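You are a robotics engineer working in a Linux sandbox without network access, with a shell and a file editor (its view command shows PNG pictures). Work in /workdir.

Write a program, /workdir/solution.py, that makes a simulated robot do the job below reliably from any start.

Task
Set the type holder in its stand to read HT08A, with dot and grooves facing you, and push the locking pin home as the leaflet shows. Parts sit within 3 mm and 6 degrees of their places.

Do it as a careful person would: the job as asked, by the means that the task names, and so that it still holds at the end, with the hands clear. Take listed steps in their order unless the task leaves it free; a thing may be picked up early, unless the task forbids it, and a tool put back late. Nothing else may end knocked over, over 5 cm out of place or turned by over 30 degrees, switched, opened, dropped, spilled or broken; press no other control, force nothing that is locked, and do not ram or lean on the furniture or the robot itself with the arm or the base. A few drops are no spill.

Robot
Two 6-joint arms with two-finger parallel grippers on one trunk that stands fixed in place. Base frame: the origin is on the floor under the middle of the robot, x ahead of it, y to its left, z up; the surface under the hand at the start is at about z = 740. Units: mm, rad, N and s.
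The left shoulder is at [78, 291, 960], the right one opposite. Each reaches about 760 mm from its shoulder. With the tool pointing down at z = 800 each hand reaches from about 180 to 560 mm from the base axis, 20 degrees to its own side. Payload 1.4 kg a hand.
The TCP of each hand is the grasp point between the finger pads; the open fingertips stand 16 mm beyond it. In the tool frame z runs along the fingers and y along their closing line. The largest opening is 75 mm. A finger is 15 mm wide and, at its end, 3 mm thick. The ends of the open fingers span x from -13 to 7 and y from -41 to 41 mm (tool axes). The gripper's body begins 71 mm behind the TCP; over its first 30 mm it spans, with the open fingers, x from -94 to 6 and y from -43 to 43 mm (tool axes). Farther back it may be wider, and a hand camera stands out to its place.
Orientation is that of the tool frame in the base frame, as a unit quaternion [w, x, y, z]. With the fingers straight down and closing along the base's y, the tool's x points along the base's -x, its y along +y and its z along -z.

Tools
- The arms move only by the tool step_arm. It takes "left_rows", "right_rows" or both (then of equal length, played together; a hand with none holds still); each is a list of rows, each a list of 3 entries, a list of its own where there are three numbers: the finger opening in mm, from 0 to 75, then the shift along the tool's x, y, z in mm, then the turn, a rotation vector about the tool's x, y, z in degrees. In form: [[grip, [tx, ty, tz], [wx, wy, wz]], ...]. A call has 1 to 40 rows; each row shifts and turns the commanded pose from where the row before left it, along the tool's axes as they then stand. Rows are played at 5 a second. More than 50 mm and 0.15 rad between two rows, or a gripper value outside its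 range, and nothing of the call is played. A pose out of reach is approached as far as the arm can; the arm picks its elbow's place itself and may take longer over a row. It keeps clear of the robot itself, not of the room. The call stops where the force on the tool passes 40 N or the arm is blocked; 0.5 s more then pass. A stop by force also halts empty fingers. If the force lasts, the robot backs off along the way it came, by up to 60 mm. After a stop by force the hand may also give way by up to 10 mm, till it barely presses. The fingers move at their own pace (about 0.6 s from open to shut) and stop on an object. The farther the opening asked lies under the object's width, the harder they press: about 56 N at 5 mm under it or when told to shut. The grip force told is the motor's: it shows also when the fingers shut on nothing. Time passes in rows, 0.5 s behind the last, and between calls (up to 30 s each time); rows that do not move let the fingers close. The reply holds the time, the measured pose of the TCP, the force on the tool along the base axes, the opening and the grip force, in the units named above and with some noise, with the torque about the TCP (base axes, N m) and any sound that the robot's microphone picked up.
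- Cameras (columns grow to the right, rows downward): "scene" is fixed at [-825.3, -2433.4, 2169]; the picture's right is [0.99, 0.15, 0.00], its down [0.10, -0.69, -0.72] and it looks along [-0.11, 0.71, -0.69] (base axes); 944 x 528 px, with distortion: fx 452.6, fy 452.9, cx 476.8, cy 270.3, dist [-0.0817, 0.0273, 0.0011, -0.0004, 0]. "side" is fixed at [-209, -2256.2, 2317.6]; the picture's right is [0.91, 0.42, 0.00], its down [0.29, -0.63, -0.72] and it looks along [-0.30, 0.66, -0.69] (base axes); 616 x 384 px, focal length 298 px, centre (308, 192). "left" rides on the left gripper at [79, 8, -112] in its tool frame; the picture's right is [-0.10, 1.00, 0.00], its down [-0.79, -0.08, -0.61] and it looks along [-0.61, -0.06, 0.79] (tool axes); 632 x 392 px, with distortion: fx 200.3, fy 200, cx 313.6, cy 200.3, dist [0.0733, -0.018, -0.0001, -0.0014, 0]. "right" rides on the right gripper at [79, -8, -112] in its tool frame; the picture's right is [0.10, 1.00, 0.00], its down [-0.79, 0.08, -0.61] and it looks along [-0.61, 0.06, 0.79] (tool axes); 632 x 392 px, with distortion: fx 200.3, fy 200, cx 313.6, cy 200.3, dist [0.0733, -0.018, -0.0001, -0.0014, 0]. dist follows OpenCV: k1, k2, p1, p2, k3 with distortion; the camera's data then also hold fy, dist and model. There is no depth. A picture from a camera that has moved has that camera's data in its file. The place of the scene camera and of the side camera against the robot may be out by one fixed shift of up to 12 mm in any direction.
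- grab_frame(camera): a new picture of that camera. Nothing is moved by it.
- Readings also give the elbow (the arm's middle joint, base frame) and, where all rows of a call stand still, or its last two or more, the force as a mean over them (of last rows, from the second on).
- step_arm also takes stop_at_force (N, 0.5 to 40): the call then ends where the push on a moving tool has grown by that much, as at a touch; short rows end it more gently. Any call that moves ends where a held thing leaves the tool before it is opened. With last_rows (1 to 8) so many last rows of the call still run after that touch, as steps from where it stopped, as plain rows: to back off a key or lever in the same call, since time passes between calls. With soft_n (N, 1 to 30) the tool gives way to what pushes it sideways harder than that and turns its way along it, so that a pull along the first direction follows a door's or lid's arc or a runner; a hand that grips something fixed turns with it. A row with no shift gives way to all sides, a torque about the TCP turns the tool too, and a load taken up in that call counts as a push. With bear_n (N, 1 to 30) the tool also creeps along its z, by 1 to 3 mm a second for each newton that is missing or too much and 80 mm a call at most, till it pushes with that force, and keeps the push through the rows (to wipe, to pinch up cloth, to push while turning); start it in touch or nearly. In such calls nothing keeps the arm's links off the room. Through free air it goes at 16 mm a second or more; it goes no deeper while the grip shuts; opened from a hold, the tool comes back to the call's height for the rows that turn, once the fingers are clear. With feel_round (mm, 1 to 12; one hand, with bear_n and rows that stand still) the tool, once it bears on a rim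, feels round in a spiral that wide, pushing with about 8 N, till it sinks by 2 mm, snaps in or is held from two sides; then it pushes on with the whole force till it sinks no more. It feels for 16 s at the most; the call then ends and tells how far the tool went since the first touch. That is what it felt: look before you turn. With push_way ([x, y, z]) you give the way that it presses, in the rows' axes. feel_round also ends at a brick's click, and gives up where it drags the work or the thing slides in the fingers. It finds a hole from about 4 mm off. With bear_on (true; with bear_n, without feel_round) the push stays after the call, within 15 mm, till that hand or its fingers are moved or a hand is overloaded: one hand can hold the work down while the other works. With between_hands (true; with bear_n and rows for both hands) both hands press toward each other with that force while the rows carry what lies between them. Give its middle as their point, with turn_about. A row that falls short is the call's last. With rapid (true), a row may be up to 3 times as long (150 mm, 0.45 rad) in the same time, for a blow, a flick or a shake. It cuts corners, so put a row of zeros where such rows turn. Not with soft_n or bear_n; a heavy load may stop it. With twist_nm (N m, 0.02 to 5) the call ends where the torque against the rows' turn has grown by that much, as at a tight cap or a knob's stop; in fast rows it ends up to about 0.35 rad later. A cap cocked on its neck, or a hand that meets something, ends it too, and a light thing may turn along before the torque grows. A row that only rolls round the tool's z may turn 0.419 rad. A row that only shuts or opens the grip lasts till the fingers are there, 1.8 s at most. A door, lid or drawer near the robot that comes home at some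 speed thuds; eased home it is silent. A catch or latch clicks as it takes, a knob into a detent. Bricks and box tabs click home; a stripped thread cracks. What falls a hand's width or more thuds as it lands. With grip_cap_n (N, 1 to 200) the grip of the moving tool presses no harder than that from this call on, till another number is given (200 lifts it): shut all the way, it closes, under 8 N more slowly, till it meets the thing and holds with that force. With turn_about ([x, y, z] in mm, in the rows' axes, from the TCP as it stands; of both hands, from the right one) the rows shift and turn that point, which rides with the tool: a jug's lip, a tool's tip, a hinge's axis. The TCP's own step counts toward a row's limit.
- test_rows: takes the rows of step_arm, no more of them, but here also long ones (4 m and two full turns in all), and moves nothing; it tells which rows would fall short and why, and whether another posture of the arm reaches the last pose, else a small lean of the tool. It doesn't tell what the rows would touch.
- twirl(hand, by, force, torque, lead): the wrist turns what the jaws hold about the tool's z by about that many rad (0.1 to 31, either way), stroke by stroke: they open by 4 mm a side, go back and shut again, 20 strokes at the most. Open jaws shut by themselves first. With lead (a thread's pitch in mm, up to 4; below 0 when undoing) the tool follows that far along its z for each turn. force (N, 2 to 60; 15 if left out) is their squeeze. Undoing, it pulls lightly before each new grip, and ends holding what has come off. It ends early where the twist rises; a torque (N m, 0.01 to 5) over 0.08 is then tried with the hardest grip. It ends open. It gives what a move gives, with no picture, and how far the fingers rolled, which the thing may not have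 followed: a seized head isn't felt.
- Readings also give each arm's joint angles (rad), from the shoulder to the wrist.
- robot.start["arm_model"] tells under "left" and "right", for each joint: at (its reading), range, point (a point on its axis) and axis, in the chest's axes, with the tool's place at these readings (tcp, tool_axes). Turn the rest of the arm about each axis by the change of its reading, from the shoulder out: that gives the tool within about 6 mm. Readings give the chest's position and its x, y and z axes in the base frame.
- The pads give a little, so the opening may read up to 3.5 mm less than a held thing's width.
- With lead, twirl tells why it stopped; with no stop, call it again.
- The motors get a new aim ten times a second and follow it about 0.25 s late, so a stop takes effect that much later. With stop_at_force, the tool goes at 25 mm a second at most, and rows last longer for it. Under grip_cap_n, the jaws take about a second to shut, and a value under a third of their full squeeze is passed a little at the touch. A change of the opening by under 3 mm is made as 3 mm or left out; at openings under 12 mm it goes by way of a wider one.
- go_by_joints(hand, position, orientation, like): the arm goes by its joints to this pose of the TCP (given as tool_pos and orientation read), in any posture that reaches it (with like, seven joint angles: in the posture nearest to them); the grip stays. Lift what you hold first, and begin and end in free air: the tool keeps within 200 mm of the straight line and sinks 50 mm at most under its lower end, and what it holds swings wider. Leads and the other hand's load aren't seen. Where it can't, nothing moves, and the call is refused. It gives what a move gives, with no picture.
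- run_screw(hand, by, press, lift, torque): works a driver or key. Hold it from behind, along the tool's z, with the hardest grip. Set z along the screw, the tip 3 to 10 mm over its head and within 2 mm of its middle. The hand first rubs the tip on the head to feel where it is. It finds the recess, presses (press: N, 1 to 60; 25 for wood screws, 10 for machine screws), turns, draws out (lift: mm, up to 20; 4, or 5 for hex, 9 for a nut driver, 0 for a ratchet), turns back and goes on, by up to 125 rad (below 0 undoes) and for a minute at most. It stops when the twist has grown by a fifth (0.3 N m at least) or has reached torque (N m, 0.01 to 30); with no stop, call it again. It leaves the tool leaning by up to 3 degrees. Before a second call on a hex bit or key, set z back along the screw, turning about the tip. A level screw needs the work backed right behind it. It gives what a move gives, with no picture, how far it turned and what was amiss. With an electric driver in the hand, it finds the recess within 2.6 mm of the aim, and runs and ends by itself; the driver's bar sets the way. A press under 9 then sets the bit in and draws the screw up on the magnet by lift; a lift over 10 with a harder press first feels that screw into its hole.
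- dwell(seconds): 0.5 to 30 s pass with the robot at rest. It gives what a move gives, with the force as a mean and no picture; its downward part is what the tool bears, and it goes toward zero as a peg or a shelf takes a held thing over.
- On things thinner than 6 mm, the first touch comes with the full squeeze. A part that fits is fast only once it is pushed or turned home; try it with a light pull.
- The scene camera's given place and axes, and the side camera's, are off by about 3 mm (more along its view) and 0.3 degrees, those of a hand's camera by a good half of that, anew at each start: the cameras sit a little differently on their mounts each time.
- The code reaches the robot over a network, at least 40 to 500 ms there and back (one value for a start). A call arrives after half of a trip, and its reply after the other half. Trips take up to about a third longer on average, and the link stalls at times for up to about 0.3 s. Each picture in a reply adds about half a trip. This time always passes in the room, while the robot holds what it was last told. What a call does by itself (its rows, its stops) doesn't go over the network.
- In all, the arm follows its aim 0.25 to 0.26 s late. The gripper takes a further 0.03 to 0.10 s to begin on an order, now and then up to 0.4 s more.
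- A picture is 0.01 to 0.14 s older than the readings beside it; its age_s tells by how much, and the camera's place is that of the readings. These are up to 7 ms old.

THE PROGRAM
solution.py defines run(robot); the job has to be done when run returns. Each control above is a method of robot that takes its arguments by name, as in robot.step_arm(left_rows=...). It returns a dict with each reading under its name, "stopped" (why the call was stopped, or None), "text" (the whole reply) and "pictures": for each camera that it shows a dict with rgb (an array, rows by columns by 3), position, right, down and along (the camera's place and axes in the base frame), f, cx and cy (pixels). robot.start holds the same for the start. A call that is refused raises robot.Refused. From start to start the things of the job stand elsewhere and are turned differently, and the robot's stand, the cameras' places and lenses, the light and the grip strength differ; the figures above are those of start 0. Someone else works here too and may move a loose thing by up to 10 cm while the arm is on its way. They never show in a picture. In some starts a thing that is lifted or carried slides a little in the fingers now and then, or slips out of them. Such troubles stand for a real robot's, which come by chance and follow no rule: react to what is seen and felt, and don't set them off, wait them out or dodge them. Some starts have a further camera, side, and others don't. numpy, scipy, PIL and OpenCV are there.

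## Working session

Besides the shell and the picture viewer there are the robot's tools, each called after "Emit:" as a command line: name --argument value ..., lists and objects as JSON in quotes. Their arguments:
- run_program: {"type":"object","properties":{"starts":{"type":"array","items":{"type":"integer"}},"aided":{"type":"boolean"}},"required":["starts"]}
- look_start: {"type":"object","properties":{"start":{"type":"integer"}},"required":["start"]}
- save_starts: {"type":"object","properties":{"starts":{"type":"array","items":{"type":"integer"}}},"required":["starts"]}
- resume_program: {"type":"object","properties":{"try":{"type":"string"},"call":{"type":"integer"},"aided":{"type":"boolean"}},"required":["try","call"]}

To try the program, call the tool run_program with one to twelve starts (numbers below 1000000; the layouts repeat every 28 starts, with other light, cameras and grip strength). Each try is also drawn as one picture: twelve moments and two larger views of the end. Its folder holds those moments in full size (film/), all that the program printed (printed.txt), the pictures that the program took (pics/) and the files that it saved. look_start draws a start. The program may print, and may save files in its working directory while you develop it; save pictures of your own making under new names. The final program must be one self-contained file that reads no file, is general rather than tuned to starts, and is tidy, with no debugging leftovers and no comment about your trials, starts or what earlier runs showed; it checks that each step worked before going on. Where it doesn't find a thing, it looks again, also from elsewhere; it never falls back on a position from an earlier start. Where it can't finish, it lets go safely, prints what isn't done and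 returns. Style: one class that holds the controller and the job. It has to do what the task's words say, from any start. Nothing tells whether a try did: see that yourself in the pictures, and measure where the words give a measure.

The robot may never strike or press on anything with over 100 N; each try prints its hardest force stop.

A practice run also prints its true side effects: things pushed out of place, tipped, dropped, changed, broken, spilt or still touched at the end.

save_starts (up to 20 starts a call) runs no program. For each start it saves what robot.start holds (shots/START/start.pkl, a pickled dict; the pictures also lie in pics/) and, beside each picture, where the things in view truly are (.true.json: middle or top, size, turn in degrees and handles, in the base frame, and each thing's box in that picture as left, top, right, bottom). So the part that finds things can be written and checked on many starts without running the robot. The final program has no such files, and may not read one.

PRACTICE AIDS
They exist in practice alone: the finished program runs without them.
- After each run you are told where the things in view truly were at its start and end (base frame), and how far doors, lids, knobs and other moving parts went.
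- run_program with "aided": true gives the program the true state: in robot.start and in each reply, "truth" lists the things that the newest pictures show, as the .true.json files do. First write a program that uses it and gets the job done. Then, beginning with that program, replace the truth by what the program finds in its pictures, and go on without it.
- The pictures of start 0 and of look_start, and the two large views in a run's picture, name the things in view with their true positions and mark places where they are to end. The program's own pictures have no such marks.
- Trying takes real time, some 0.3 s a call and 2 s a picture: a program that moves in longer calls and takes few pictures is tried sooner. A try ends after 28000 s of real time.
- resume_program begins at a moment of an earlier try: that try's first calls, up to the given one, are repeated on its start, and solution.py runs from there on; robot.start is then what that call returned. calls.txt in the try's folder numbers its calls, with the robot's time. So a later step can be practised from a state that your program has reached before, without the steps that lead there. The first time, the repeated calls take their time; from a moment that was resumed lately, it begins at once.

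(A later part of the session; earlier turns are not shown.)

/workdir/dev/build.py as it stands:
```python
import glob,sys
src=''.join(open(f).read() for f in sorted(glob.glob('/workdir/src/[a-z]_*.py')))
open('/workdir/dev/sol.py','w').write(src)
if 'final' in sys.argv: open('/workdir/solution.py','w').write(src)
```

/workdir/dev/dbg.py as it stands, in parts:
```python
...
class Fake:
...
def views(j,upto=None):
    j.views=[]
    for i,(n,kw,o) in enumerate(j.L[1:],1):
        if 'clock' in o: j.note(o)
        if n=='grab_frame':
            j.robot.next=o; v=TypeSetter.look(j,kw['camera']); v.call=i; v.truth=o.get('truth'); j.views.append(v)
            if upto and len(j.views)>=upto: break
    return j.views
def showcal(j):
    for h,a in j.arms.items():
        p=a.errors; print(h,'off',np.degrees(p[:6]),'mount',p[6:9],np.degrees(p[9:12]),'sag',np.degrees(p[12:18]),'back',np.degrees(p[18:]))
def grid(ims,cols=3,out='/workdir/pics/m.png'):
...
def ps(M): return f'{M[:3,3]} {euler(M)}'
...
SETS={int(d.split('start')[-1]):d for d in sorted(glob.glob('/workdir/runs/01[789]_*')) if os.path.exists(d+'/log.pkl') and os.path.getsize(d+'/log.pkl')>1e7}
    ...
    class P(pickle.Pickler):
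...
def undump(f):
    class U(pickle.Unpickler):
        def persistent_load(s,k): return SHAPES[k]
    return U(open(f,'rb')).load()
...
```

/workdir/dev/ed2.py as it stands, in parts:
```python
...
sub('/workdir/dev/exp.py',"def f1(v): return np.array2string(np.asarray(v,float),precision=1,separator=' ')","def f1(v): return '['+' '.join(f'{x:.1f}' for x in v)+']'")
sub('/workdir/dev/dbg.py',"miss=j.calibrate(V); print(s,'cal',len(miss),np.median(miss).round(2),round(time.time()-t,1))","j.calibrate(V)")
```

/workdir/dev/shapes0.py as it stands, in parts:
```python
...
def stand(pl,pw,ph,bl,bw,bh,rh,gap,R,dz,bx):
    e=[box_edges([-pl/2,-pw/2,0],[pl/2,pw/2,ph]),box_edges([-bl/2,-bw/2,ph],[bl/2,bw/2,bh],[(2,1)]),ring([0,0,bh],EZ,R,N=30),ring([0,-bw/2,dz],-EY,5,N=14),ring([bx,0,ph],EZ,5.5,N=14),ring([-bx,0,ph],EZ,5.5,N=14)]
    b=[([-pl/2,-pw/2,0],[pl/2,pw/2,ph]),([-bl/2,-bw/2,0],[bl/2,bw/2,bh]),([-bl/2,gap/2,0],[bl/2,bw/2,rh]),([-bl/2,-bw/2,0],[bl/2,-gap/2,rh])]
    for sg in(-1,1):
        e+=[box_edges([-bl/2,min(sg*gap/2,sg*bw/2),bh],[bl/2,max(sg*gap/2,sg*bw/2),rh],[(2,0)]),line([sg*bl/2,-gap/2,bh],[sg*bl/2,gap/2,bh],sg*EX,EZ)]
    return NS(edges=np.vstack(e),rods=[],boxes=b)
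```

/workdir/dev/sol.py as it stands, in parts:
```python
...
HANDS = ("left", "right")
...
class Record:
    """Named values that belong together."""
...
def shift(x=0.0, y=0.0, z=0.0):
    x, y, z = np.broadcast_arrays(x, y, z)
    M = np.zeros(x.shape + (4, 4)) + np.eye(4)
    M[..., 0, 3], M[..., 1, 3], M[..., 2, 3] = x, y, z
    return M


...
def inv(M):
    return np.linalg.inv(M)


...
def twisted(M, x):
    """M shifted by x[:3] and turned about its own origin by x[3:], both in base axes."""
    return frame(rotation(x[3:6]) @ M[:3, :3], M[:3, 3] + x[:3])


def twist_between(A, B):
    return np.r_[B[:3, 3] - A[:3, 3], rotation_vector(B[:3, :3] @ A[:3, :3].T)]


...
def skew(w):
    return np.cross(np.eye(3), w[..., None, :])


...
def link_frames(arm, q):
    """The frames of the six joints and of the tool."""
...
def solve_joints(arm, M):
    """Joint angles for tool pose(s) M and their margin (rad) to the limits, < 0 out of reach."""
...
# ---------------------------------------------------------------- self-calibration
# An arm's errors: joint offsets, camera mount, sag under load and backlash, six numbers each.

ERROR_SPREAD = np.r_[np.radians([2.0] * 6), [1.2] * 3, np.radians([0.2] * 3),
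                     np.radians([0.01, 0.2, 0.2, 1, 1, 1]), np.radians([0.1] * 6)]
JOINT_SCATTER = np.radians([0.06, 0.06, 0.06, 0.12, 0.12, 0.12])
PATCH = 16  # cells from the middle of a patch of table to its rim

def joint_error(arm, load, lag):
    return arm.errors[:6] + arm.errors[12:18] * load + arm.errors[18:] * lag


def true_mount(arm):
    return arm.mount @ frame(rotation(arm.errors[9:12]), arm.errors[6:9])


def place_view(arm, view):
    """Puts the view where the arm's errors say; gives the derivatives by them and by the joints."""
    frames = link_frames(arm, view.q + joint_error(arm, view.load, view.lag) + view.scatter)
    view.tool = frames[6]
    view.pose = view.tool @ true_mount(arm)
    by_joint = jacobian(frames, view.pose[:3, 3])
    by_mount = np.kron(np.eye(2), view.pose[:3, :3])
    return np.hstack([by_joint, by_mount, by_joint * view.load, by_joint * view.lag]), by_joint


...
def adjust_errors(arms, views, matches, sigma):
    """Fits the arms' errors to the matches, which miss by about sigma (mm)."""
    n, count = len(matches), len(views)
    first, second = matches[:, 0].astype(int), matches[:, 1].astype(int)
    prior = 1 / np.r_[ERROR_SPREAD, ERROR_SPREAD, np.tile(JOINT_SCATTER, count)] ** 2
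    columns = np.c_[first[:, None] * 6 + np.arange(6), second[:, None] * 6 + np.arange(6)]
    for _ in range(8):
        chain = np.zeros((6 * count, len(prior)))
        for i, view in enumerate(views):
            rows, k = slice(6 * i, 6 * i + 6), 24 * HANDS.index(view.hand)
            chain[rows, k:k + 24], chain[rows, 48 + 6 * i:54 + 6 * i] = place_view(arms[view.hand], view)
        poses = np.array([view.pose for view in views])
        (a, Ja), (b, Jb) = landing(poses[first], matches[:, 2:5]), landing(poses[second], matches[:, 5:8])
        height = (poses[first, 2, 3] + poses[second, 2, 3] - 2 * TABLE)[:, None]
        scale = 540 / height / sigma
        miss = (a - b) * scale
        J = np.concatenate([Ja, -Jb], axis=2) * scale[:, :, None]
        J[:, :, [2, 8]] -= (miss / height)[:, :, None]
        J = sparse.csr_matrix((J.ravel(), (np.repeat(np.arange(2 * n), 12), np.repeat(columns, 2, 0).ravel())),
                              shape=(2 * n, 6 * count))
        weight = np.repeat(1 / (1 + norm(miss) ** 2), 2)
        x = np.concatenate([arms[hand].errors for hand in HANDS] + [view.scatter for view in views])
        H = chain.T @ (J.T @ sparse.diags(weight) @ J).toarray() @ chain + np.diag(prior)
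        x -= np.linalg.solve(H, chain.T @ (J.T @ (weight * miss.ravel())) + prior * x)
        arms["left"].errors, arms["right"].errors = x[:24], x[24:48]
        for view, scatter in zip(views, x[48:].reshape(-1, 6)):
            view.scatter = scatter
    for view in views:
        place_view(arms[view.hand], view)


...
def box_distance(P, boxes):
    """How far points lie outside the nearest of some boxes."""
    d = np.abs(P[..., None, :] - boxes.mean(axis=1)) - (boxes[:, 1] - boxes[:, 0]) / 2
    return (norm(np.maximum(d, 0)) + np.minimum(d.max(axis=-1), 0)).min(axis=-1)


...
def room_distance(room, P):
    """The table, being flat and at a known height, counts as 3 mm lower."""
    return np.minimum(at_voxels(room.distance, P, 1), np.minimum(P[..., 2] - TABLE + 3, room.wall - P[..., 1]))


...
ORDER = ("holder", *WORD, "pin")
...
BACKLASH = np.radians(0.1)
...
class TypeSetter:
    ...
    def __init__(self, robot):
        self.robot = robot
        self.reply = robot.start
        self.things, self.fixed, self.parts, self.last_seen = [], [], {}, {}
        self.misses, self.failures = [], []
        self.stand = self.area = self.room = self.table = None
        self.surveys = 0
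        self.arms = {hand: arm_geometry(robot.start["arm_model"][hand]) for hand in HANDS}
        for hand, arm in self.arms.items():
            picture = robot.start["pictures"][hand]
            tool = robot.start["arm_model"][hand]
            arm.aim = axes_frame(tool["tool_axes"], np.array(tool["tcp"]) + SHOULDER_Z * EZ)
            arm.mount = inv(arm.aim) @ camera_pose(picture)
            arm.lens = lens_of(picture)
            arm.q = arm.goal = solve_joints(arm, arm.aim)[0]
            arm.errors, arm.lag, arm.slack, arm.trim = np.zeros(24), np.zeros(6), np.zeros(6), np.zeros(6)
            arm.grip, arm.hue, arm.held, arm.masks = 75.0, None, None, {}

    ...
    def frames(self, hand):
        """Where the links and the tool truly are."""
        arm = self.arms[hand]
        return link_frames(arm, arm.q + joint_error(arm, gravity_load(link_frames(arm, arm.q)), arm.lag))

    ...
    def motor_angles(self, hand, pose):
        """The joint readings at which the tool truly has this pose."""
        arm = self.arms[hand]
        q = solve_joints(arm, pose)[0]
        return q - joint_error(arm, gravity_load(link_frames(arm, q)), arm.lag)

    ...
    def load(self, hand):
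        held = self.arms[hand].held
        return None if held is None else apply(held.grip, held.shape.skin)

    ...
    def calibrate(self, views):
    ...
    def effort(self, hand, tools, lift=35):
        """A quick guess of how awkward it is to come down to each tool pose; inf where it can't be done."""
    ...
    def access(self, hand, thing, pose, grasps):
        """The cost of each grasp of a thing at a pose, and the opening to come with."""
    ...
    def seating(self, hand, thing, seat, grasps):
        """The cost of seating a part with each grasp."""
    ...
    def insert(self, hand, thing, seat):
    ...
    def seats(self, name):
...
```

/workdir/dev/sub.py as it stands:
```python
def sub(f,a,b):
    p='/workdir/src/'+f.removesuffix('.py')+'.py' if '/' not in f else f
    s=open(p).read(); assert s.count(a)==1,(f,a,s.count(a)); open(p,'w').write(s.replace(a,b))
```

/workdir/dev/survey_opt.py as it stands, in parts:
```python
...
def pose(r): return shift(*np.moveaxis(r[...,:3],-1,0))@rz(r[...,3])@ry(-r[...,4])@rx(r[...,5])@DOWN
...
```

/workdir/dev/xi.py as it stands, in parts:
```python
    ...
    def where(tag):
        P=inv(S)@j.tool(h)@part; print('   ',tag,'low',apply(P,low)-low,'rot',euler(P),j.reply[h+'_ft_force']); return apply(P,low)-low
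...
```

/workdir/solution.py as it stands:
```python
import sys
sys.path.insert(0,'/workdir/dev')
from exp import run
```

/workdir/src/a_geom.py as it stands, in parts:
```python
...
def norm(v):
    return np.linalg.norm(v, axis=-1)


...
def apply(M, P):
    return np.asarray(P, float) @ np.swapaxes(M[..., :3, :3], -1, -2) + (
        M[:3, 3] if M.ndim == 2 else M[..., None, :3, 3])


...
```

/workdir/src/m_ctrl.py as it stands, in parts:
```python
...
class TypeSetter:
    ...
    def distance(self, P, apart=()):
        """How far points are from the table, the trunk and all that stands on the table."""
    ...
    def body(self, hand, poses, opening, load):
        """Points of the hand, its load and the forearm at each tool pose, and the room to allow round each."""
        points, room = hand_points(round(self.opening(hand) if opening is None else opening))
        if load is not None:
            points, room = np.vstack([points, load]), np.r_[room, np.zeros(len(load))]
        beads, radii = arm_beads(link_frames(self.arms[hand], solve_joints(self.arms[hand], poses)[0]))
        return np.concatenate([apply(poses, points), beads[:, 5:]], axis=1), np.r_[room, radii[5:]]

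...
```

```bash
cd /workdir && python3 - <<'EOF' && python3 dev/build.py && echo ok
import sys; sys.path.insert(0,'dev')
from sub import sub
sub('b_cam',"""# An arm's errors: joint offsets, camera mount, sag under load and backlash, six numbers each.

ERROR_SPREAD = np.r_[np.radians([2.0] * 6), [1.2] * 3, np.radians([0.2] * 3),
                     np.radians([0.01, 0.2, 0.2, 1, 1, 1]), np.radians([0.1] * 6)]
JOINT_SCATTER = np.radians([0.06, 0.06, 0.06, 0.12, 0.12, 0.12])
""","""# An arm's errors, six numbers each: joint offsets, camera mount, sag under load, backlash and the place of its base.

USUAL_ERRORS = np.radians([0] * 12 + [0, 0.04, 0.02, 0.5, 0.5, 0.5] + [-0.06] * 6 + [0] * 6)
ERROR_SPREAD = np.r_[np.radians([2.0] * 6), [1.2] * 3, np.radians([0.2] * 3), np.radians([0.01, 0.04, 0.05, 0.3, 0.3, 0.3]),
                     np.radians([0.05] * 6), [2.0] * 3, np.radians([0.3, 1.2, 0.01])]
JOINT_SCATTER = np.radians([0.04, 0.04, 0.04, 0.08, 0.08, 0.08])
""")
sub('b_cam',"arm.errors[18:] * lag\n","""arm.errors[18:24] * lag


def base_error(arm):
    base = shift(*arm.links[0])
    return twisted(base, arm.errors[24:]) @ inv(base)
""")
sub('b_cam',"frames = link_frames(arm, view.q + joint_error","frames = base_error(arm) @ link_frames(arm, view.q + joint_error")
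sub('b_cam',"""    return np.hstack([by_joint, by_mount, by_joint * view.load, by_joint * view.lag]), by_joint""","""    by_base = np.eye(6)
    by_base[:3, 3:] = -skew(view.pose[:3, 3] - arm.links[0])
    return np.hstack([by_joint, by_mount, by_joint * view.load, by_joint * view.lag, by_base]), by_joint""")
sub('b_cam',"""    prior = 1 / np.r_[ERROR_SPREAD, ERROR_SPREAD, np.tile(JOINT_SCATTER, count)] ** 2
""","""    usual = np.r_[USUAL_ERRORS, USUAL_ERRORS, np.zeros(6 * count)]
    prior = 1 / np.r_[ERROR_SPREAD, ERROR_SPREAD, np.tile(JOINT_SCATTER, count)] ** 2
""")
sub('b_cam',"24 * HANDS.index","30 * HANDS.index")
sub('b_cam',"chain[rows, k:k + 24], chain[rows, 48 + 6 * i:54 + 6 * i]","chain[rows, k:k + 30], chain[rows, 60 + 6 * i:66 + 6 * i]")
sub('b_cam',"+ prior * x)","+ prior * (x - usual))")
sub('b_cam',"x[:24], x[24:48]","x[:30], x[30:60]")
sub('b_cam',"x[48:]","x[60:]")
sub('m_ctrl',"np.zeros(24)","USUAL_ERRORS")
sub('m_ctrl',"return link_frames(arm, arm.q + joint_error","return base_error(arm) @ link_frames(arm, arm.q + joint_error")
sub('m_ctrl',"""        q = solve_joints(arm, pose)[0]
        return q""","""        q = solve_joints(arm, inv(base_error(arm)) @ pose)[0]
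        return q""")
sub('dev/dbg.py',"np.degrees(p[18:]))","np.degrees(p[18:24]),'base',p[24:27],np.degrees(p[27:29]))")
EOF
python3 -c "
import sys; sys.path.insert(0,'/workdir/dev')
from sol import *
print(skew(np.array([1.,2,3]))@np.array([0,0,1.]), np.cross([1,2,3],[0,0,1]))"
cd dev; cat > tmp2.py <<'EOF'
from dbg import *
for s in (59,8,14,7):
    j=load(SETS.get(s,s)); V=views(j); j.calibrate(V); print(s); showcal(j); print(np.degrees(np.array([v.scatter for v in V]).std(0)))
    if s in(59,8):
        D,arm=pickle.load(open('/workdir/dev/ck/lash.pkl','rb')); a=j.arms['left']; E=[]; lag=np.zeros(6)
        for d,p in zip(D,[D[0]]+D):
            lag=np.clip(lag+(d['q']-p['q'])/BACKLASH,-1,1); v=Record(q=d['q'],load=d['load'],lag=lag,scatter=0); place_view(a,v); E.append(twist_between(v.tool,d['al']@inv(true_mount(a)))[:3])
        E=np.array(E); print('lash',E[1:30].mean(0),E[1:30].std(0),E[31:].mean(0),E[31:].std(0))
EOF
python3 tmp2.py | sed 's/  */ /g;s/\[ /[/g;s/\. / /g'
```

```text
ok
[ 2. -1.  0.] [ 2 -1  0]
59
left off [-0.38 0.46 0.69 -1.66 -0.27 2.64] mount [-0.07 1.35 -1.61] [-0.15 -0.09 -0.03] sag [0 0.05 -0.02 0.45 0.62 0.54] back [-0.18 -0.08 -0.01 -0.12 -0.1 -0.09] base [-0.03 -2.91 0.02] [-0.01 -1.44]
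right off [0.06 0.41 -0.73 0.17 0.8 -4.42] mount [0.82 -0.61 0.01] [0.04 0.03 -0.09] sag [0 0.03 0.03 0.44 0.74 0.53] back [-0.14 -0.06 -0.02 -0.02 -0.07 -0.05] base [0.03 2.91 -1.51] [0.06 -0.57]
[0.02 0.02 0.01 0.06 0.04 0.05]
lash [-0.5 -0.79 1.16] [0.45 0.46 0.25] [-0.02 -0.71 0.62] [0.49 0.49 0.24]
8
left off [-0.29 0.28 0.82 -1.63 -0.28 2.71] mount [-0.25 1.65 -1.82] [-0.11 -0.08 -0.01] sag [0 0.05 -0.04 0.61 0.53 0.56] back [-0.01 -0.05 -0.01 0 -0.08 -0.08] base [-0.03 -2.98 -0.39] [-0.03 -1.35]
right off [-0.01 0.21 -0.58 0.09 0.73 -4.45] mount [0.89 -0.39 -0.27] [0.06 0.02 -0.11] sag [0 0.05 0.02 0.51 0.59 0.49] back [-0.04 -0.09 -0.02 -0.01 -0.07 -0.06] base [0.03 2.98 -0.98] [-0.04 -0.52]
[0.04 0.02 0.02 0.06 0.04 0.06]
lash [-0.42 -1.31 0.98] [0.43 0.86 0.3 ] [0.2 -1.27 0.45] [0.5 1.01 0.31]
14
left off [0.05 0.83 0.74 -0.13 0.89 -3.69] mount [-0.1 0.73 0.29] [0.07 -0.04 -0.07] sag [0 0.03 -0 0.57 0.61 0.43] back [-0.06 -0.06 -0.03 0.02 -0.07 -0.07] base [-0.05 2.56 -0.15] [0.02 -1.55]
right off [-0.52 0.41 0.1 0.75 -1.49 0.07] mount [0.4 0.33 -1.66] [0.05 0.08 0.04] sag [0 0.04 0.03 0.43 0.55 0.53] back [-0.09 -0.08 -0.02 -0.04 -0.05 -0.04] base [0.05 -2.56 -1.54] [-0.06 -1.02]
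[0.04 0.02 0.02 0.07 0.05 0.06]
7
left off [-1.13 -0.06 0.85 -1.22 -2.23 -2.16] mount [0.76 0.35 1.51] [0.24 0.2 0.07] sag [0 0.05 -0.01 0.51 0.55 0.41] back [-0.07 -0.05 -0.03 -0.02 -0.06 -0.09] base [-0.22 -0.93 -0.89] [-0.12 -1.12]
right off [-0.99 0.23 -0.66 1.6 -1.72 -3.66] mount [2.01 0.9 -0.09] [0.09 0.15 -0.08] sag [0 0.05 0.03 0.51 0.53 0.63] back [-0.04 -0.1 0.02 -0.03 -0.06 -0.04] base [0.22 0.93 -3.4 ] [-0.06 -0.85]
[0.04 0.02 0.02 0.06 0.04 0.06]
```

```bash
cd /workdir && sed -i 's/\[2.0\] \* 3, np.radians(\[0.3/[3.0] * 3, np.radians([0.3/' src/b_cam.py && cat S && tail -32 runs/053_start14/log.txt | cut -c1-190 | uniq -f2 -c | sed 's/  */ /g'; echo; grep -n -A9 'plan pin' runs/053_start8/log.txt | cut -c1-200 | head -14 | sed 's/  */ /g'; head -5 runs/053_start7/log.txt | cut -c1-200; python3 - <<'EOF'
import json,glob
for s in range(28):
    T={}
    for f in glob.glob(f'/workdir/shots/{s}/pics/*.true.json'):
        d=json.load(open(f)); d=d if isinstance(d,list) else d.get('things',d)
        for t in d: T[t['name']]=t
    o=[]
    for n,t in T.items():
        c=t.get('centre') or t.get('middle')
        if ('type' in n or 'pin' in n) and not any(k in n for k in(' v ',' m ',' x ','block','rest','stand')) and c and (c[0]<250 or c[0]>590 or c[1]>340 or c[1]<-130): o.append(f"{n.replace('letter ','').replace('figure ','').replace(' type','')}{[int(v) for v in c]}")
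    print(s,*o,end=' | ')
EOF
```

```text
#!/bin/bash
# summary of a run: S start [lines]
./L $1 'stock|!!|rest|NONE|False|find|inspect|end|Error' | cut -c1-${3:-125} | sed -E 's/\] x\[.*\] z\[[^]]*\]/]/' | awk '{k=$0; sub(/^\[[^]]*\]/,"",k); if(c[k]++<1) print}' | head -${2:-22}
 1 [632 t1237] !! no way to grip the type 8
 1 [632 t1237] == CK 8
 1 [632 t1237] plan NONE 8 [563.7 151.95 746.3 ] [ 50.73 89.86 -102.06]
 1 [632 t1237] !! no way to grip the type 8
 1 [632 t1237] == CK 8
 1 [632 t1237] plan NONE 8 [563.7 151.95 746.3 ] [ 50.73 89.86 -102.06]
 1 [632 t1237] !! no way to grip the type 8
 1 [632 t1237] == CK 8
 1 [632 t1237] plan NONE 8 [563.7 151.95 746.3 ] [ 50.73 89.86 -102.06]
 1 [632 t1237] !! no way to grip the type 8
 1 [632 t1237] == CK 8
 1 [632 t1237] plan NONE 8 [563.7 151.95 746.3 ] [ 50.73 89.86 -102.06]
 1 [632 t1237] !! no way to grip the type 8
 1 [632 t1237] == CK 8
 1 [632 t1237] plan NONE 8 [563.7 151.95 746.3 ] [ 50.73 89.86 -102.06]
 1 [632 t1237] !! no way to grip the type 8
 1 [632 t1237] == CK 8
 1 [632 t1237] plan NONE 8 [563.7 151.95 746.3 ] [ 50.73 89.86 -102.06]
 1 [632 t1237] !! no way to grip the type 8
 1 [632 t1237] == CK 8
 1 [632 t1237] plan NONE 8 [563.7 151.95 746.3 ] [ 50.73 89.86 -102.06]
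 1 [632 t1237] !! no way to grip the type 8
 1 [632 t1237] == CK 8
 1 [632 t1237] plan NONE 8 [563.7 151.95 746.3 ] [ 50.73 89.86 -102.06]
 1 [632 t1237] !! no way to grip the type 8
 1 [632 t1237] == CK 8
 1 [632 t1237] plan NONE 8 [563.7 151.95 746.3 ] [ 50.73 89.86 -102.06]
 1 [632 t1237] !! no way to grip the type 8
 1 [632 t1237] == CK 8
 1 [632 t1237] plan NONE 8 [563.7 151.95 746.3 ] [ 50.73 89.86 -102.06]
 1 [632 t1237] !! no way to grip the type 8
 1 [633 t1272] end 814

143:[574 t1106] plan pin left c22.5 o30 [6. 0. 2.] x[-1. 0. 0.2] z[-0.2 0. -1. ] rest [320. -11.98 747.66] [ 0. -2.9 -90. ]
144-[576 t1114] place m63 [0.6 -0.3 2.5 -0.1 -0.4 -0.0] a0.65 n130 [-0.0 0.2 0.0 0.0 -0.0 0.1]
145-[578 t1116] place m64 [0.3 -0.1 0.6 0.1 -0.3 -0.0] a0.57 n130 [0.0 0.0 -0.1 0.1 -0.0 -0.0]
146-[590 t1138] ONE VIEW
147-[590 t1138] grip w12.5 a0.64 anch 0.00/55 slip [-6.2 -0.1 8.2 0.7 -25.5 -1.6] corr [1.3 2.6 1.1 -0.2 0.6 0.0]
148-[591 t1142] == CK pin
149-[591 t1142] plan NONE pin [320.21 -18.04 867.52] [ -1. -29.12 -88.24]
150-[591 t1142] !! no way to grip the pin
151-[592 t1146] == CK pin
152-[592 t1146] plan NONE pin [321.72 -18.98 878.55] [ -0.74 -29.36 -88.54]
--
191:[605 t1197] plan pin left c33.2 oinf [ 6.06 -0.14 9.5 ] x[-0.8 0. 0.6] z[-0.6 0. -0.8] rest [388.47 351.53 747.66] [ 0. -2.9 -45. ]
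192-[610 t1210] grip w12.5 a0.46 anch 0.00/143 0.00/6 slip [-1.5 -0.1 2.0 -0.1 -3.8 0.1] corr [-0.8 -0.5 -1.8 0.5 -0.4 -0.0]
193-[611 t1213] == CK pin
[42 t94] stock holder:0.70 pin:0.60 T:0.80 X:0.79 A:0.69 8:0.78 M:0.77 V:0.78 0:0.81? H:0.74 unread 0 stand [572.1  144.6  738.94] [ -0.01   0.1  -90.73]
[42 t94] == CK holder
[42 t94] plan NONE H [511.6  177.   746.32] [-89.82  -0.13  87.43]
[42 t94] !! no way to grip the type H
[42 t94] == CK holder
0 h[608, 45, 761] locking pin[393, -143, 745] | 1 t[363, -197, 761] locking pin[446, -173, 745] | 2 t[476, 355, 761] | 3 a[237, 75, 761] h[467, -162, 761] | 4 zero[248, -54, 761] | 5 zero[332, -164, 761] | 6 h[201, -5, 761] | 7 | 8 a[485, -152, 761] zero[605, 185, 761] | 9 t[631, 192, 761] | 10 eight[198, -28, 761] h[349, -209, 761] zero[417, -139, 761] t[231, -49, 761] | 11 type holder[246, 131, 773] | 12 locking pin[354, -210, 745] | 13 locking pin[430, -185, 745] | 14 | 15 eight[319, -182, 761] a[254, -167, 761] | 16 eight[606, -61, 761] a[418, -179, 761] | 17 h[624, 38, 761] t[336, -163, 761] | 18 type holder[569, 415, 773] zero[489, 386, 761] | 19 | 20 | 21 eight[244, -30, 761] h[188, 67, 761] locking pin[198, 152, 745] | 22 type holder[620, -70, 773] | 23 type holder[598, 356, 773] h[615, 90, 761] | 24 | 25 eight[359, 352, 761] | 26 t[318, -164, 761] | 27 eight[633, 109, 761] locking pin[494, -160, 745] | 
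```

```bash
cd /workdir/dev && sed -n '70,200p' dbg.py; ls ck/run | wc -l; ls ck/run/7_* ck/run/14_12[23]* ck/run/6_* | head -20 | tr '\n' ' '; du -sh ck ../runs; df -h /workdir | tail -1
```

```text
PAL=np.array([(0,0,60),(200,200,200),(200,120,40),(0,0,0),(255,255,0),(255,0,0),(0,140,255),(0,200,0)],np.uint8)
def topimg(a,lo,hi,k=2.2):
    im=cv2.applyColorMap(np.clip((a[::-1,::-1]-lo)/(hi-lo)*255,0,255).astype(np.uint8),cv2.COLORMAP_TURBO)[...,::-1]
    return cv2.resize(im,None,fx=k,fy=k,interpolation=cv2.INTER_NEAREST)
def tilt(M): return np.degrees(np.arccos(np.clip(M[2,2],-1,1)))
def nearest(j,p):
    n=min(j.T,key=lambda n:norm(np.array(j.T[n]['centre'])-p)); return n,np.round(p-j.T[n]['centre'],1)
def basics(s,fresh=False):
    j,V=dataset(s); f=f'/workdir/dev/ck/bas{s}.pkl'; W=vote(V); solid,ext=hull(W)
    if fresh or not os.path.exists(f):
        st=find_fixture(STAND,V,solid,ext,25); H=find_holder(V,solid,ext,[st]); P=find_pin(V,W,ext,[st,H]); pickle.dump([t.pose for t in (st,H,P)],open(f,'wb'))
    B=[thing(sh,p) for sh,p in zip((STAND,HOLDER,PIN),pickle.load(open(f,'rb')))]
    return j,V,W,solid,ext,B

def stocked(s,fresh=False):
    f=f'/workdir/dev/ck/stock{s}.pkl'
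    if fresh or not os.path.exists(f):
        j,V=dataset(s); j.survey=lambda: V; j.calibrate=lambda v: None; t=time.time(); j.take_stock(); print('stock',round(time.time()-t,1))
        del j.survey,j.calibrate,j.views,j.L; j.robot=None; j.reply={k:v for k,v in j.reply.items() if k!='pictures'}; dump(j,f)
    return undump(f)
SHAPES=dict(TYPE=TYPE,HOLDER=HOLDER,STAND=STAND,PIN=PIN,TYPE_BLOCK=TYPE_BLOCK,HOLDER_BLOCK=HOLDER_BLOCK)
def dump(o,f):
    class P(pickle.Pickler):
        def persistent_id(s,x): return next((k for k,v in SHAPES.items() if v is x),None)
    with open(f,'wb') as h: P(h).dump(o)
def undump(f):
    class U(pickle.Unpickler):
        def persistent_load(s,k): return SHAPES[k]
    return U(open(f,'rb')).load()
def gdesc(G): return f"{G[:3,3]+PAD*G[:3,2]} x{G[:3,0].round(1)} z{G[:3,2].round(1)}"
223
ck/run/14_1236.9.pkl ck/run/6_1059.6.pkl ck/run/6_106.9.pkl ck/run/6_107.2.pkl ck/run/6_108.0.pkl ck/run/6_1080.3.pkl ck/run/6_1086.0.pkl ck/run/6_1108.8.pkl ck/run/6_1129.4.pkl ck/run/6_1153.7.pkl ck/run/6_1162.1.pkl ck/run/6_1176.1.pkl ck/run/6_1199.7.pkl ck/run/6_1209.2.pkl ck/run/6_1210.1.pkl ck/run/6_1240.2.pkl ck/run/6_1242.6.pkl ck/run/6_1271.4.pkl ck/run/6_1299.2.pkl ck/run/6_1326.5.pkl 2.0G	ck
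1.9G	../runs
/dev/vda        252G  5.4G   76G   7% /
```

```bash
cd /workdir/dev && python3 build.py && cat >> dbg.py <<'EOF'
def ckpt(s,t=None):
    F=glob.glob(f'/workdir/dev/ck/run/{s}_*.pkl'); f=max(F,key=os.path.getmtime) if t is None else max([f for f in F if abs(float(f.split('_')[-1][:-4])-t)<1],key=os.path.getmtime)
    import exp; j=undump(f); j.__class__=TypeSetter
    for a in j.arms.values(): a.errors=np.r_[a.errors,np.zeros(30-len(a.errors))]
    return j
def why(j,T):
    for h in HANDS:
        G=T.shape.grasps; e=j.effort(h,T.pose@G); k=np.isfinite(e); out=[h,'effort',k.sum()]
        if k.any():
            t=T.pose@G[k]; P,r=j.body(h,t,round(T.shape.width+8),None); d=j.distance(P,[T])-r; b=d.min(1).argmax()
            out+=['best room',d[b].min().round(1),'at',P[b,d[b].argmin()],'room only',(room_distance(j.room,P)-r).min(1).max().round(1),'access',np.isfinite(j.access(h,T,T.pose,G)[0]).sum()]
        print(*out)
EOF
cat > tmp1.py <<'EOF'
from dbg import *
for s,t,n in ((7,None,'H'),(14,1236.9,'8'),(6,None,'H')):
    j=ckpt(s,t); T=j.parts[n]; print(s,ps(T.pose),ps(j.stand.pose)); why(j,T)
    print([(o.name,o.pose[:3,3].round()) for o in j.things if norm(o.pose[:3,3]-T.pose[:3,3])<110])
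EOF
python3 tmp1.py | sed 's/  */ /g;s/\[ /[/g;s/\. / /g'
```

```text
7 [511.6 177 746.32] [-89.82 -0.13 87.43] [572.1 144.6 738.94] [-0.01 0.1 -90.73]
left effort 32 best room 6.2 at [489.96 163.96 743.22] room only 7.3 access 12
right effort 0
[(None, array([572., 145., 739.])), (None, array([440., 197., 738.])), ('holder', array([471., 96., 766.])), ('X', array([417., 175., 766.])), ('8', array([523., 249., 761.])), ('M', array([464., 220., 766.])), ('H', array([512., 177., 746.]))]
14 [563.7 151.95 746.3 ] [50.73 89.86 -102.06] [467.34 48.12 739.15] [-0.05 0.19 -90.31]
left effort 16 best room -6.8 at [474.21 72.38 831.96] room only 4.5 access 0
right effort 0
[(None, array([498., 197., 738.])), ('8', array([564., 152., 746.]))]
6 [205.27 -5.22 761.62] [0.01 -0.16 39.77] [424.03 50.34 738.09] [0.02 -0.22 -89.99]
left effort 471 best room -2.9 at [271.29 78.34 791.72] room only 37.6 access 0
right effort 453 best room -4.2 at [173.61 -14.77 916.91] room only 37.6 access 0
[('X', array([271., 77., 766.])), ('H', array([205., -5., 762.]))]
```

```bash
cd /workdir/dev && cat > tmp1.py <<'EOF'
from dbg import *
j=ckpt(7); 
for n in ORDER:
    T=j.parts[n]; 
    print(n,[[int(np.isfinite(j.seating(h,T,s,T.shape.grasps)).sum()) for h in HANDS] for s in j.seats(n)],ps(T.pose))
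D=pickle.load(open('trunk.pkl','rb')); print(type(D),len(D),[np.shape(x) for x in D[0]],D[0][-1] if not isinstance(D[0][-1],np.ndarray) else '')
EOF
python3 tmp1.py | sed 's/  */ /g;s/\[ /[/g;s/\. / /g' | cut -c1-500
```

```text
holder [[10, 0], [73, 0]] [470.65 95.87 766.17] [-73.85 -8.33 47.51]
H [[60, 0], [218, 0]] [511.6 177 746.32] [-89.82 -0.13 87.43]
T [[55, 0], [226, 0]] [368.92 313 761.22] [0.1 0.07 5.27]
0 [[52, 0], [220, 0]] [347.45 120.88 760.78] [0.01 0.03 160.11]
8 [[54, 1], [217, 0]] [523.26 249.5 761 ] [-0.53 -0.05 81.46]
A [[54, 18], [213, 0]] [511.09 289.99 760.92] [-0.03 0.25 -110.22]
pin [[0, 7], [0, 0], [0, 21]] [382.97 -26.24 745.83] [-2.31 -1.98 -72.37]Traceback (most recent call last):
  File "/workdir/dev/tmp1.py", line 6, in <module>
    D=pickle.load(open('trunk.pkl','rb')); print(type(D),len(D),[np.shape(x) for x in D[0]],D[0][-1] if not isinstance(D[0][-1],np.ndarray) else '')
                                                                                                                       ~~~~^^^^
KeyError: -1
```

```bash
cd /workdir/dev && cat > tmp1.py <<'EOF'
from dbg import *
D=pickle.load(open('trunk.pkl','rb')); print({k:(type(v),len(v)) for k,v in D.items()})
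for k,v in D.items(): print([np.shape(x) for x in v][:4])
EOF
python3 tmp1.py | cut -c1-300; grep -l trunk.pkl *.py; cat ../src/f_read.py | sed -n '1,200p'
```

```text
t8.py
tmp1.py


# ---------------------------------------------------------------- reading the types

WORD = "HT08A"
READABLE = 18
PEN = 1.05  # half the width of a stroke


def oval(y, wide, high):
    angles = np.linspace(0, 2 * np.pi, 17)
    return list(zip(wide * np.cos(angles), y + high * np.sin(angles)))


STROKES = {"H": [[(-3.2, -4.4), (-3.2, 4.4)], [(3.2, -4.4), (3.2, 4.4)], [(-3.2, 0), (3.2, 0)]],
           "T": [[(-3.5, 4.3), (3.5, 4.3)], [(0, 4.3), (0, -4.4)]],
           "0": [oval(0, 2.8, 4.4)],
           "8": [oval(2.3, 2.2, 2.1), oval(-2.1, 2.6, 2.3)],
           "A": [[(-4.1, -4.3), (0, 4.5), (4.1, -4.3)], [(-2.7, -1.5), (2.7, -1.5)]],
           "V": [[(-3.7, 4.5), (0, -4.4), (3.7, 4.5)]],
           "M": [[(-3.8, -4.4), (-3.8, 4.4), (0, -0.5), (3.8, 4.4), (3.8, -4.4)]],
           "X": [[(-3.9, -4.4), (3.9, 4.4)], [(-3.9, 4.4), (3.9, -4.4)]]}
LETTERS = "".join(STROKES)
TYPE_TURNS = (rx((0, 180))[:, None] @ rz((0, 90, 180, 270))).reshape(-1, 4, 4)
LETTER_FACES = (shift(z=21.5), shift(0, -7, 8) @ rx(90))
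FACE = lattice(*[np.arange(-12, 12) + 0.5] * 2, [0]).reshape(24, 24, 3) * 0.8


def segments(letter):
    return [(np.r_[a, 0], np.r_[b, 0]) for stroke in STROKES[letter] for a, b in zip(stroke, stroke[1:])]


def ink_distance(letter, P):
    return cKDTree(np.vstack([spaced(a, b, 0.3) for a, b in segments(letter)])).query(P)[0] - PEN


def letter_edges(letter):
    """The outlines of a type's letters, on its top and its front."""
    edges = []
    for a, b in segments(letter):
        count = round(norm(b - a) / 1.2) or 1
        for out in np.outer((-1, 1), np.cross(EZ, unit(b - a))):
            edges += [[a + (b - a) * (k + 0.5) / count + PEN * out, unit(b - a), EZ, EZ, out] for k in range(count)]
    edges = np.array(edges)
    edges = edges[ink_distance(letter, edges[:, 0] + 0.3 * edges[:, 4]) > 0.25]
    return np.vstack([edges @ face[:3, :3].T + np.outer(np.eye(5)[0], face[:3, 3]) for face in LETTER_FACES])


def face_patterns():
    """The spectra of the letters and of what lies beyond each side of their face."""
    patterns = [np.clip(0.5 - ink_distance(letter, FACE) / 0.8, 0, 1) for letter in LETTERS]
    patterns += [np.clip(0.5 + (side * FACE[..., k] - 7) / 0.8, 0, 1) for k in (0, 1) for side in (-1, 1)]
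    return np.fft.rfft2(np.pad(patterns, ((0, 0), (8, 8), (8, 8)), mode="edge"))


PATTERNS = face_patterns()
LETTERED = {letter: make_shape([TYPE.edges, letter_edges(letter)], TYPE.boxes) for letter in LETTERS}


def detailed(thing):
    """A thing's shape with all the edges that are known of it."""
    return LETTERED[thing.name] if thing.shape is TYPE and thing.sure else thing.shape


def read_face(view, face, others):
    """Evidence for each letter on a face, against its being blank."""
    corners = apply(face, lattice((-5, 5), (-5, 5), [0.5]))
    if unit(view.pose[:3, 3] - face[:3, 3]) @ face[:3, 2] < 0.25 or not in_sight(view, corners, others).all():
        return np.zeros(len(LETTERS))
    uv = project(view, apply(face, FACE))
    J = np.stack([uv[13, 12] - uv[12, 12], uv[12, 13] - uv[12, 12]], axis=1)
    waves = np.stack(np.meshgrid(np.fft.fftfreq(40), np.fft.rfftfreq(40), indexing="ij"), axis=-1)
    fading = np.exp(-0.5 * (2 * np.pi * 0.75 * norm(waves @ np.linalg.inv(J))) ** 2)
    patterns = np.fft.irfft2(PATTERNS * fading)[:, 12:28, 12:28].reshape(len(PATTERNS), -1)
    nudges = lattice(*[np.arange(-3, 4) * 0.4] * 2)
    seen = sample(view.grey, uv[4:20, 4:20].reshape(-1, 2) + nudges[:, None], cv2.INTER_CUBIC)
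    plain = np.linalg.qr(np.c_[patterns[len(LETTERS):].T, np.ones(256)])[0]
    letters, seen = (A - A @ plain @ plain.T for A in (patterns[:len(LETTERS)], seen))
    overlap, power = seen @ letters.T, np.sum(letters ** 2, axis=1)
    contrast = np.maximum(overlap / power, 0.3)
    total = np.sum(seen ** 2, axis=1, keepdims=True) + 256 * 0.02 ** 2
    left = 1 - (2 * contrast * overlap - contrast ** 2 * power) / total
    details = min(256 * abs(np.linalg.det(J)), 200) / 15
    return np.max(-details * np.log(left) - 0.6 * norm(nudges)[:, None] ** 2, axis=0)


def read_view(view, pose, others):
    """Evidence for each way round of a type at a pose, and each letter."""
    return np.array([sum(read_face(view, pose @ turn @ face, others) for face in LETTER_FACES) for turn in TYPE_TURNS])


def read_type(thing, evidence, others):
    """Adds evidence to what is known of a type, and turns its pose so that its letters are on top and in front."""
    tally = thing.tally + evidence + np.zeros((len(TYPE_TURNS), len(LETTERS)))
    taken = [other.name for other in others if other.sure]
    scores = tally - [8 * (letter in taken) for letter in LETTERS]
    turn, letter = np.unravel_index(scores.argmax(), scores.shape)
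    thing.pose, thing.name, thing.evidence = thing.pose @ TYPE_TURNS[turn], LETTERS[letter], scores.max()
    thing.tally = tally[angle_between((TYPE_TURNS[turn] @ TYPE_TURNS)[:, None], TYPE_TURNS).argmin(axis=1)]
    thing.sure = thing.evidence > max(READABLE, np.sort(scores.ravel())[-2] + 9)


def as_shown(thing, view, others):
    """A thing as one picture shows it, which may be a little out of place."""
    return refit(sighting(thing.shape, thing.pose), [view], spread(2, 0.5), across_view(view, thing.pose[:3, 3], 4), others,
                 reaches=(2, 1.5, 1.5), wobble=0.01)


def type_poses(seed, black, views):
    """Likely poses of a type that covers the seed: standing, lying or leaning."""
    steps = np.arange(-3, 4) * 2.5
    spots, along = seed[:2] + lattice(steps, steps), shift(z=np.arange(-16, 17, 4))
    families = [(shift(*spots.T, TABLE + 21.5 + floor), range(0, 90, 15), 2) for floor in (0, PLATE)]
    families += [(shift(*spots[::2].T, TABLE + 7)[:, None, None] @ pointing(10, 0, 0)[:18, None] @ ry(90) @ along, [0], 3),
                 (shift(*(seed + lattice(*[steps[1:-1]] * 3)[::2]).T)[:, None, None] @ pointing(15)[:, None] @ ry(90) @ along,
                  range(0, 90, 30), 4)]
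    shell = np.array([(15 * np.cos(a), 15 * np.sin(a), z) for z in (-12, 0, 12) for a in np.arange(6) + 0.5])
    likely = []
    for poses, rolls, count in families:
        poses = poses.reshape(-1, 4, 4)
        line = apply(poses, np.outer(np.linspace(-17, 17, 5), EZ))
        fill = at_voxels(black, line, 1).mean(axis=1) - (line[..., 2].min(axis=1) < TABLE + 2)
        poses, fill = poses[np.argsort(-fill)[:1500]], np.sort(fill)[::-1][:1500]
        fill -= 0.4 * at_voxels(black, apply(poses, shell), 1).mean(axis=1)
        poses = distinct(poses, fill, 150 // len(rolls), np.outer((-20, 20), EZ), 3)
        poses = (poses[:, None] @ rz(rolls)).reshape(-1, 4, 4)
        likely.append(distinct(poses, edge_score(TYPE.edges[::4], poses, views, 1), count, TYPE.skin[::12], 14))
    poses, scores = climb(TYPE.edges[::3], np.concatenate(likely), views, [(1.2, 4, 1), (1, 3, 0), (0.6, 2, 0)], tries=25)
    return distinct(poses, scores, 3, np.outer((-20, 20), EZ), 4)


def find_types(views, votes, region, others, tries=26):
    """Everything in the region that may be a type, best first."""
    black = votes[BLACK] / (votes.sum(axis=0) + 0.5) * region * ~inside_things(others, 1)
    peaks, found = ndimage.gaussian_filter(black, 1), []
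    for _ in range(tries):
        if peaks.max() < 0.35:
            break
        seed = VOXELS[peaks.argmax()]
        peaks[(norm(VOXELS - seed) < 12).reshape(GRID)] = 0
        near, known = views_of(views, seed), [*others, *(thing for thing in found if thing.evidence > READABLE)]
        fits = [refit(sighting(TYPE, pose), near, others=known, reaches=(3, 2, 1.5, 1.5))
                for pose in type_poses(seed, ndimage.gaussian_filter(black, 0.6), near)]
        for thing in fits:
            read_type(thing, sum(read_view(view, thing.pose, known) for view in near), known)
        found.append(max(fits, key=merit))
        peaks[inside_things(found[-1:], 6)] = 0
        black[inside_things(found[-1:], 2)] *= found[-1].evidence < READABLE
    found.sort(key=merit, reverse=True)
    solid = [other for other in others if other.shape is TYPE]
    return [thing for i, thing in enumerate(found) if all(overlap(thing, other) < 0.15 for other in found[:i] + solid)]


def merit(thing):
    return thing.evidence + 100 * thing.agreement


def overlap(thing, other):
    inner = lattice((-4, 4), (-4, 4), (-18, -9, 0, 9, 18))
    return np.mean(box_distance(apply(inv(other.pose) @ thing.pose, inner), other.shape.boxes) < 0)Traceback (most recent call last):
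  File "/workdir/dev/tmp1.py", line 2, in <module>
    D=pickle.load(open('trunk.pkl','rb')); print({k:(type(v),len(v)) for k,v in D.items()})
                                                                                ^^^^^^^
AttributeError: 'tuple' object has no attribute 'items'
```

```bash
cd /workdir/dev && cat t8.py | cut -c1-260 | head -20; cat > tmp1.py <<'EOF'
from dbg import *
D=pickle.load(open('trunk.pkl','rb')); 
for x in D: print(type(x), len(x) if hasattr(x,'__len__') else '')
print(D[0].keys() if isinstance(D[0],dict) else D[0][0])
EOF
python3 tmp1.py | cut -c1-300
```

```text
from dbg import *
import re
arms,out=undump('trunk.pkl'); R=[]
for hand,P,d,t in out:
    bad='body' in t; other=('short' in t and not bad and 'no row' not in t.lower())
    a=arms[hand]; F=link_frames(a,solve_joints(a,P)[0]); pts=apply(P,hand_points(30)[0]); dd=box_distance(pts,TRUNK); be,ra=arm_beads(F)
    which=np.argmin([box_distance(pts,TRUNK[k:k+1]).min() for k in range(4)])
    R.append((bad,d,dd.min(),which,*hand_points(30)[0][dd.argmin()],*pts[dd.argmin()],(box_distance(be[5:],TRUNK)-ra[5:]).min()))
R=np.array(R); print(len(R),R[:,0].sum()); print(out[0][3][:300])
for lo in range(-5,45,5): m=(R[:,1]>=lo)&(R[:,1]<lo+5); print(lo,m.sum(),R[m,0].sum(),end=' | ')
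print(); B=R[R[:,0]>0]; print(B[np.argsort(-B[:,1])][:14,1:].round())
<class 'dict'> 2
<class 'list'> 520
dict_keys(['left', 'right'])
```

```bash
cd /workdir/dev && cat > tmp1.py <<'EOF'
from dbg import *
from scipy.optimize import minimize
arms,out=undump('trunk.pkl')
P=np.array([o[1] for o in out]); bad=np.array(['body' in o[3] for o in out]); print(bad.sum(),len(bad))
F=np.array([link_frames(arms[o[0]],solve_joints(arms[o[0]],o[1])[0]) for o in out])
def dist(p,K):
    box=np.array([[(-110,-490,p[0]),(p[2],490,p[1])]]); S=p[3:].reshape(K,3)
    pts=apply(P,np.c_[S[:,0],0*S[:,0],S[:,1]]); return (box_distance(pts,box)-S[:,2]).min(1)
rng=np.random.default_rng(0)
for K,S in ((2,[-44,-110,50,60,-120,30]),(3,[-44,-150,50,-40,-60,50,70,-120,30]),(4,[-44,-170,50,-44,-90,50,-10,-20,30,70,-120,30])):
    best=None
    for t in range(6):
        p0=np.r_[830,902,150,S]; 
        f=lambda p:np.mean(np.logaddexp(0,np.where(bad,1,-1)*dist(p,K)/2))+1e-6*np.sum((p-p0)**2)+1e-3*(p[2]-150)**2
        r=minimize(f,p0+rng.normal(size=len(p0))*12,method='BFGS',options=dict(eps=.05))
        if best is None or r.fun<best.fun: best=r
    d=dist(best.x,K); print(K,best.x.round(),round(best.fun,3),'missed',(bad&(d>0)).sum(),'false',(~bad&(d<0)).sum(),np.sort(d[bad])[-5:],np.sort(d[~bad])[:5])
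EOF
python3 tmp1.py | sed 's/  */ /g;s/\[ /[/g;s/\. / /g'
```

```text
101 520
2 [805 859 150 -35 -57 81 69 -126 34.] 0.204 missed 18 false 20 [6.51 7.16 9.68 12.46 13.76] [-14.34 -8.32 -7 -6.8 -6.43]
3 [799 860 150 -41 -83 82 -29 -38 71 67 -125 36.] 0.143 missed 14 false 14 [5.13 5.99 6.56 7.14 11.05] [-9.57 -8.99 -5.37 -3.88 -3.68]
4 [793 861 150 -37 -172 34 -38 -80 83 -28 -28 66 66 -147 24.] 0.137 missed 14 false 15 [4.64 5.14 6.2 8.6 10.6 ] [-8.64 -6.85 -5.07 -3.88 -3.36]
```

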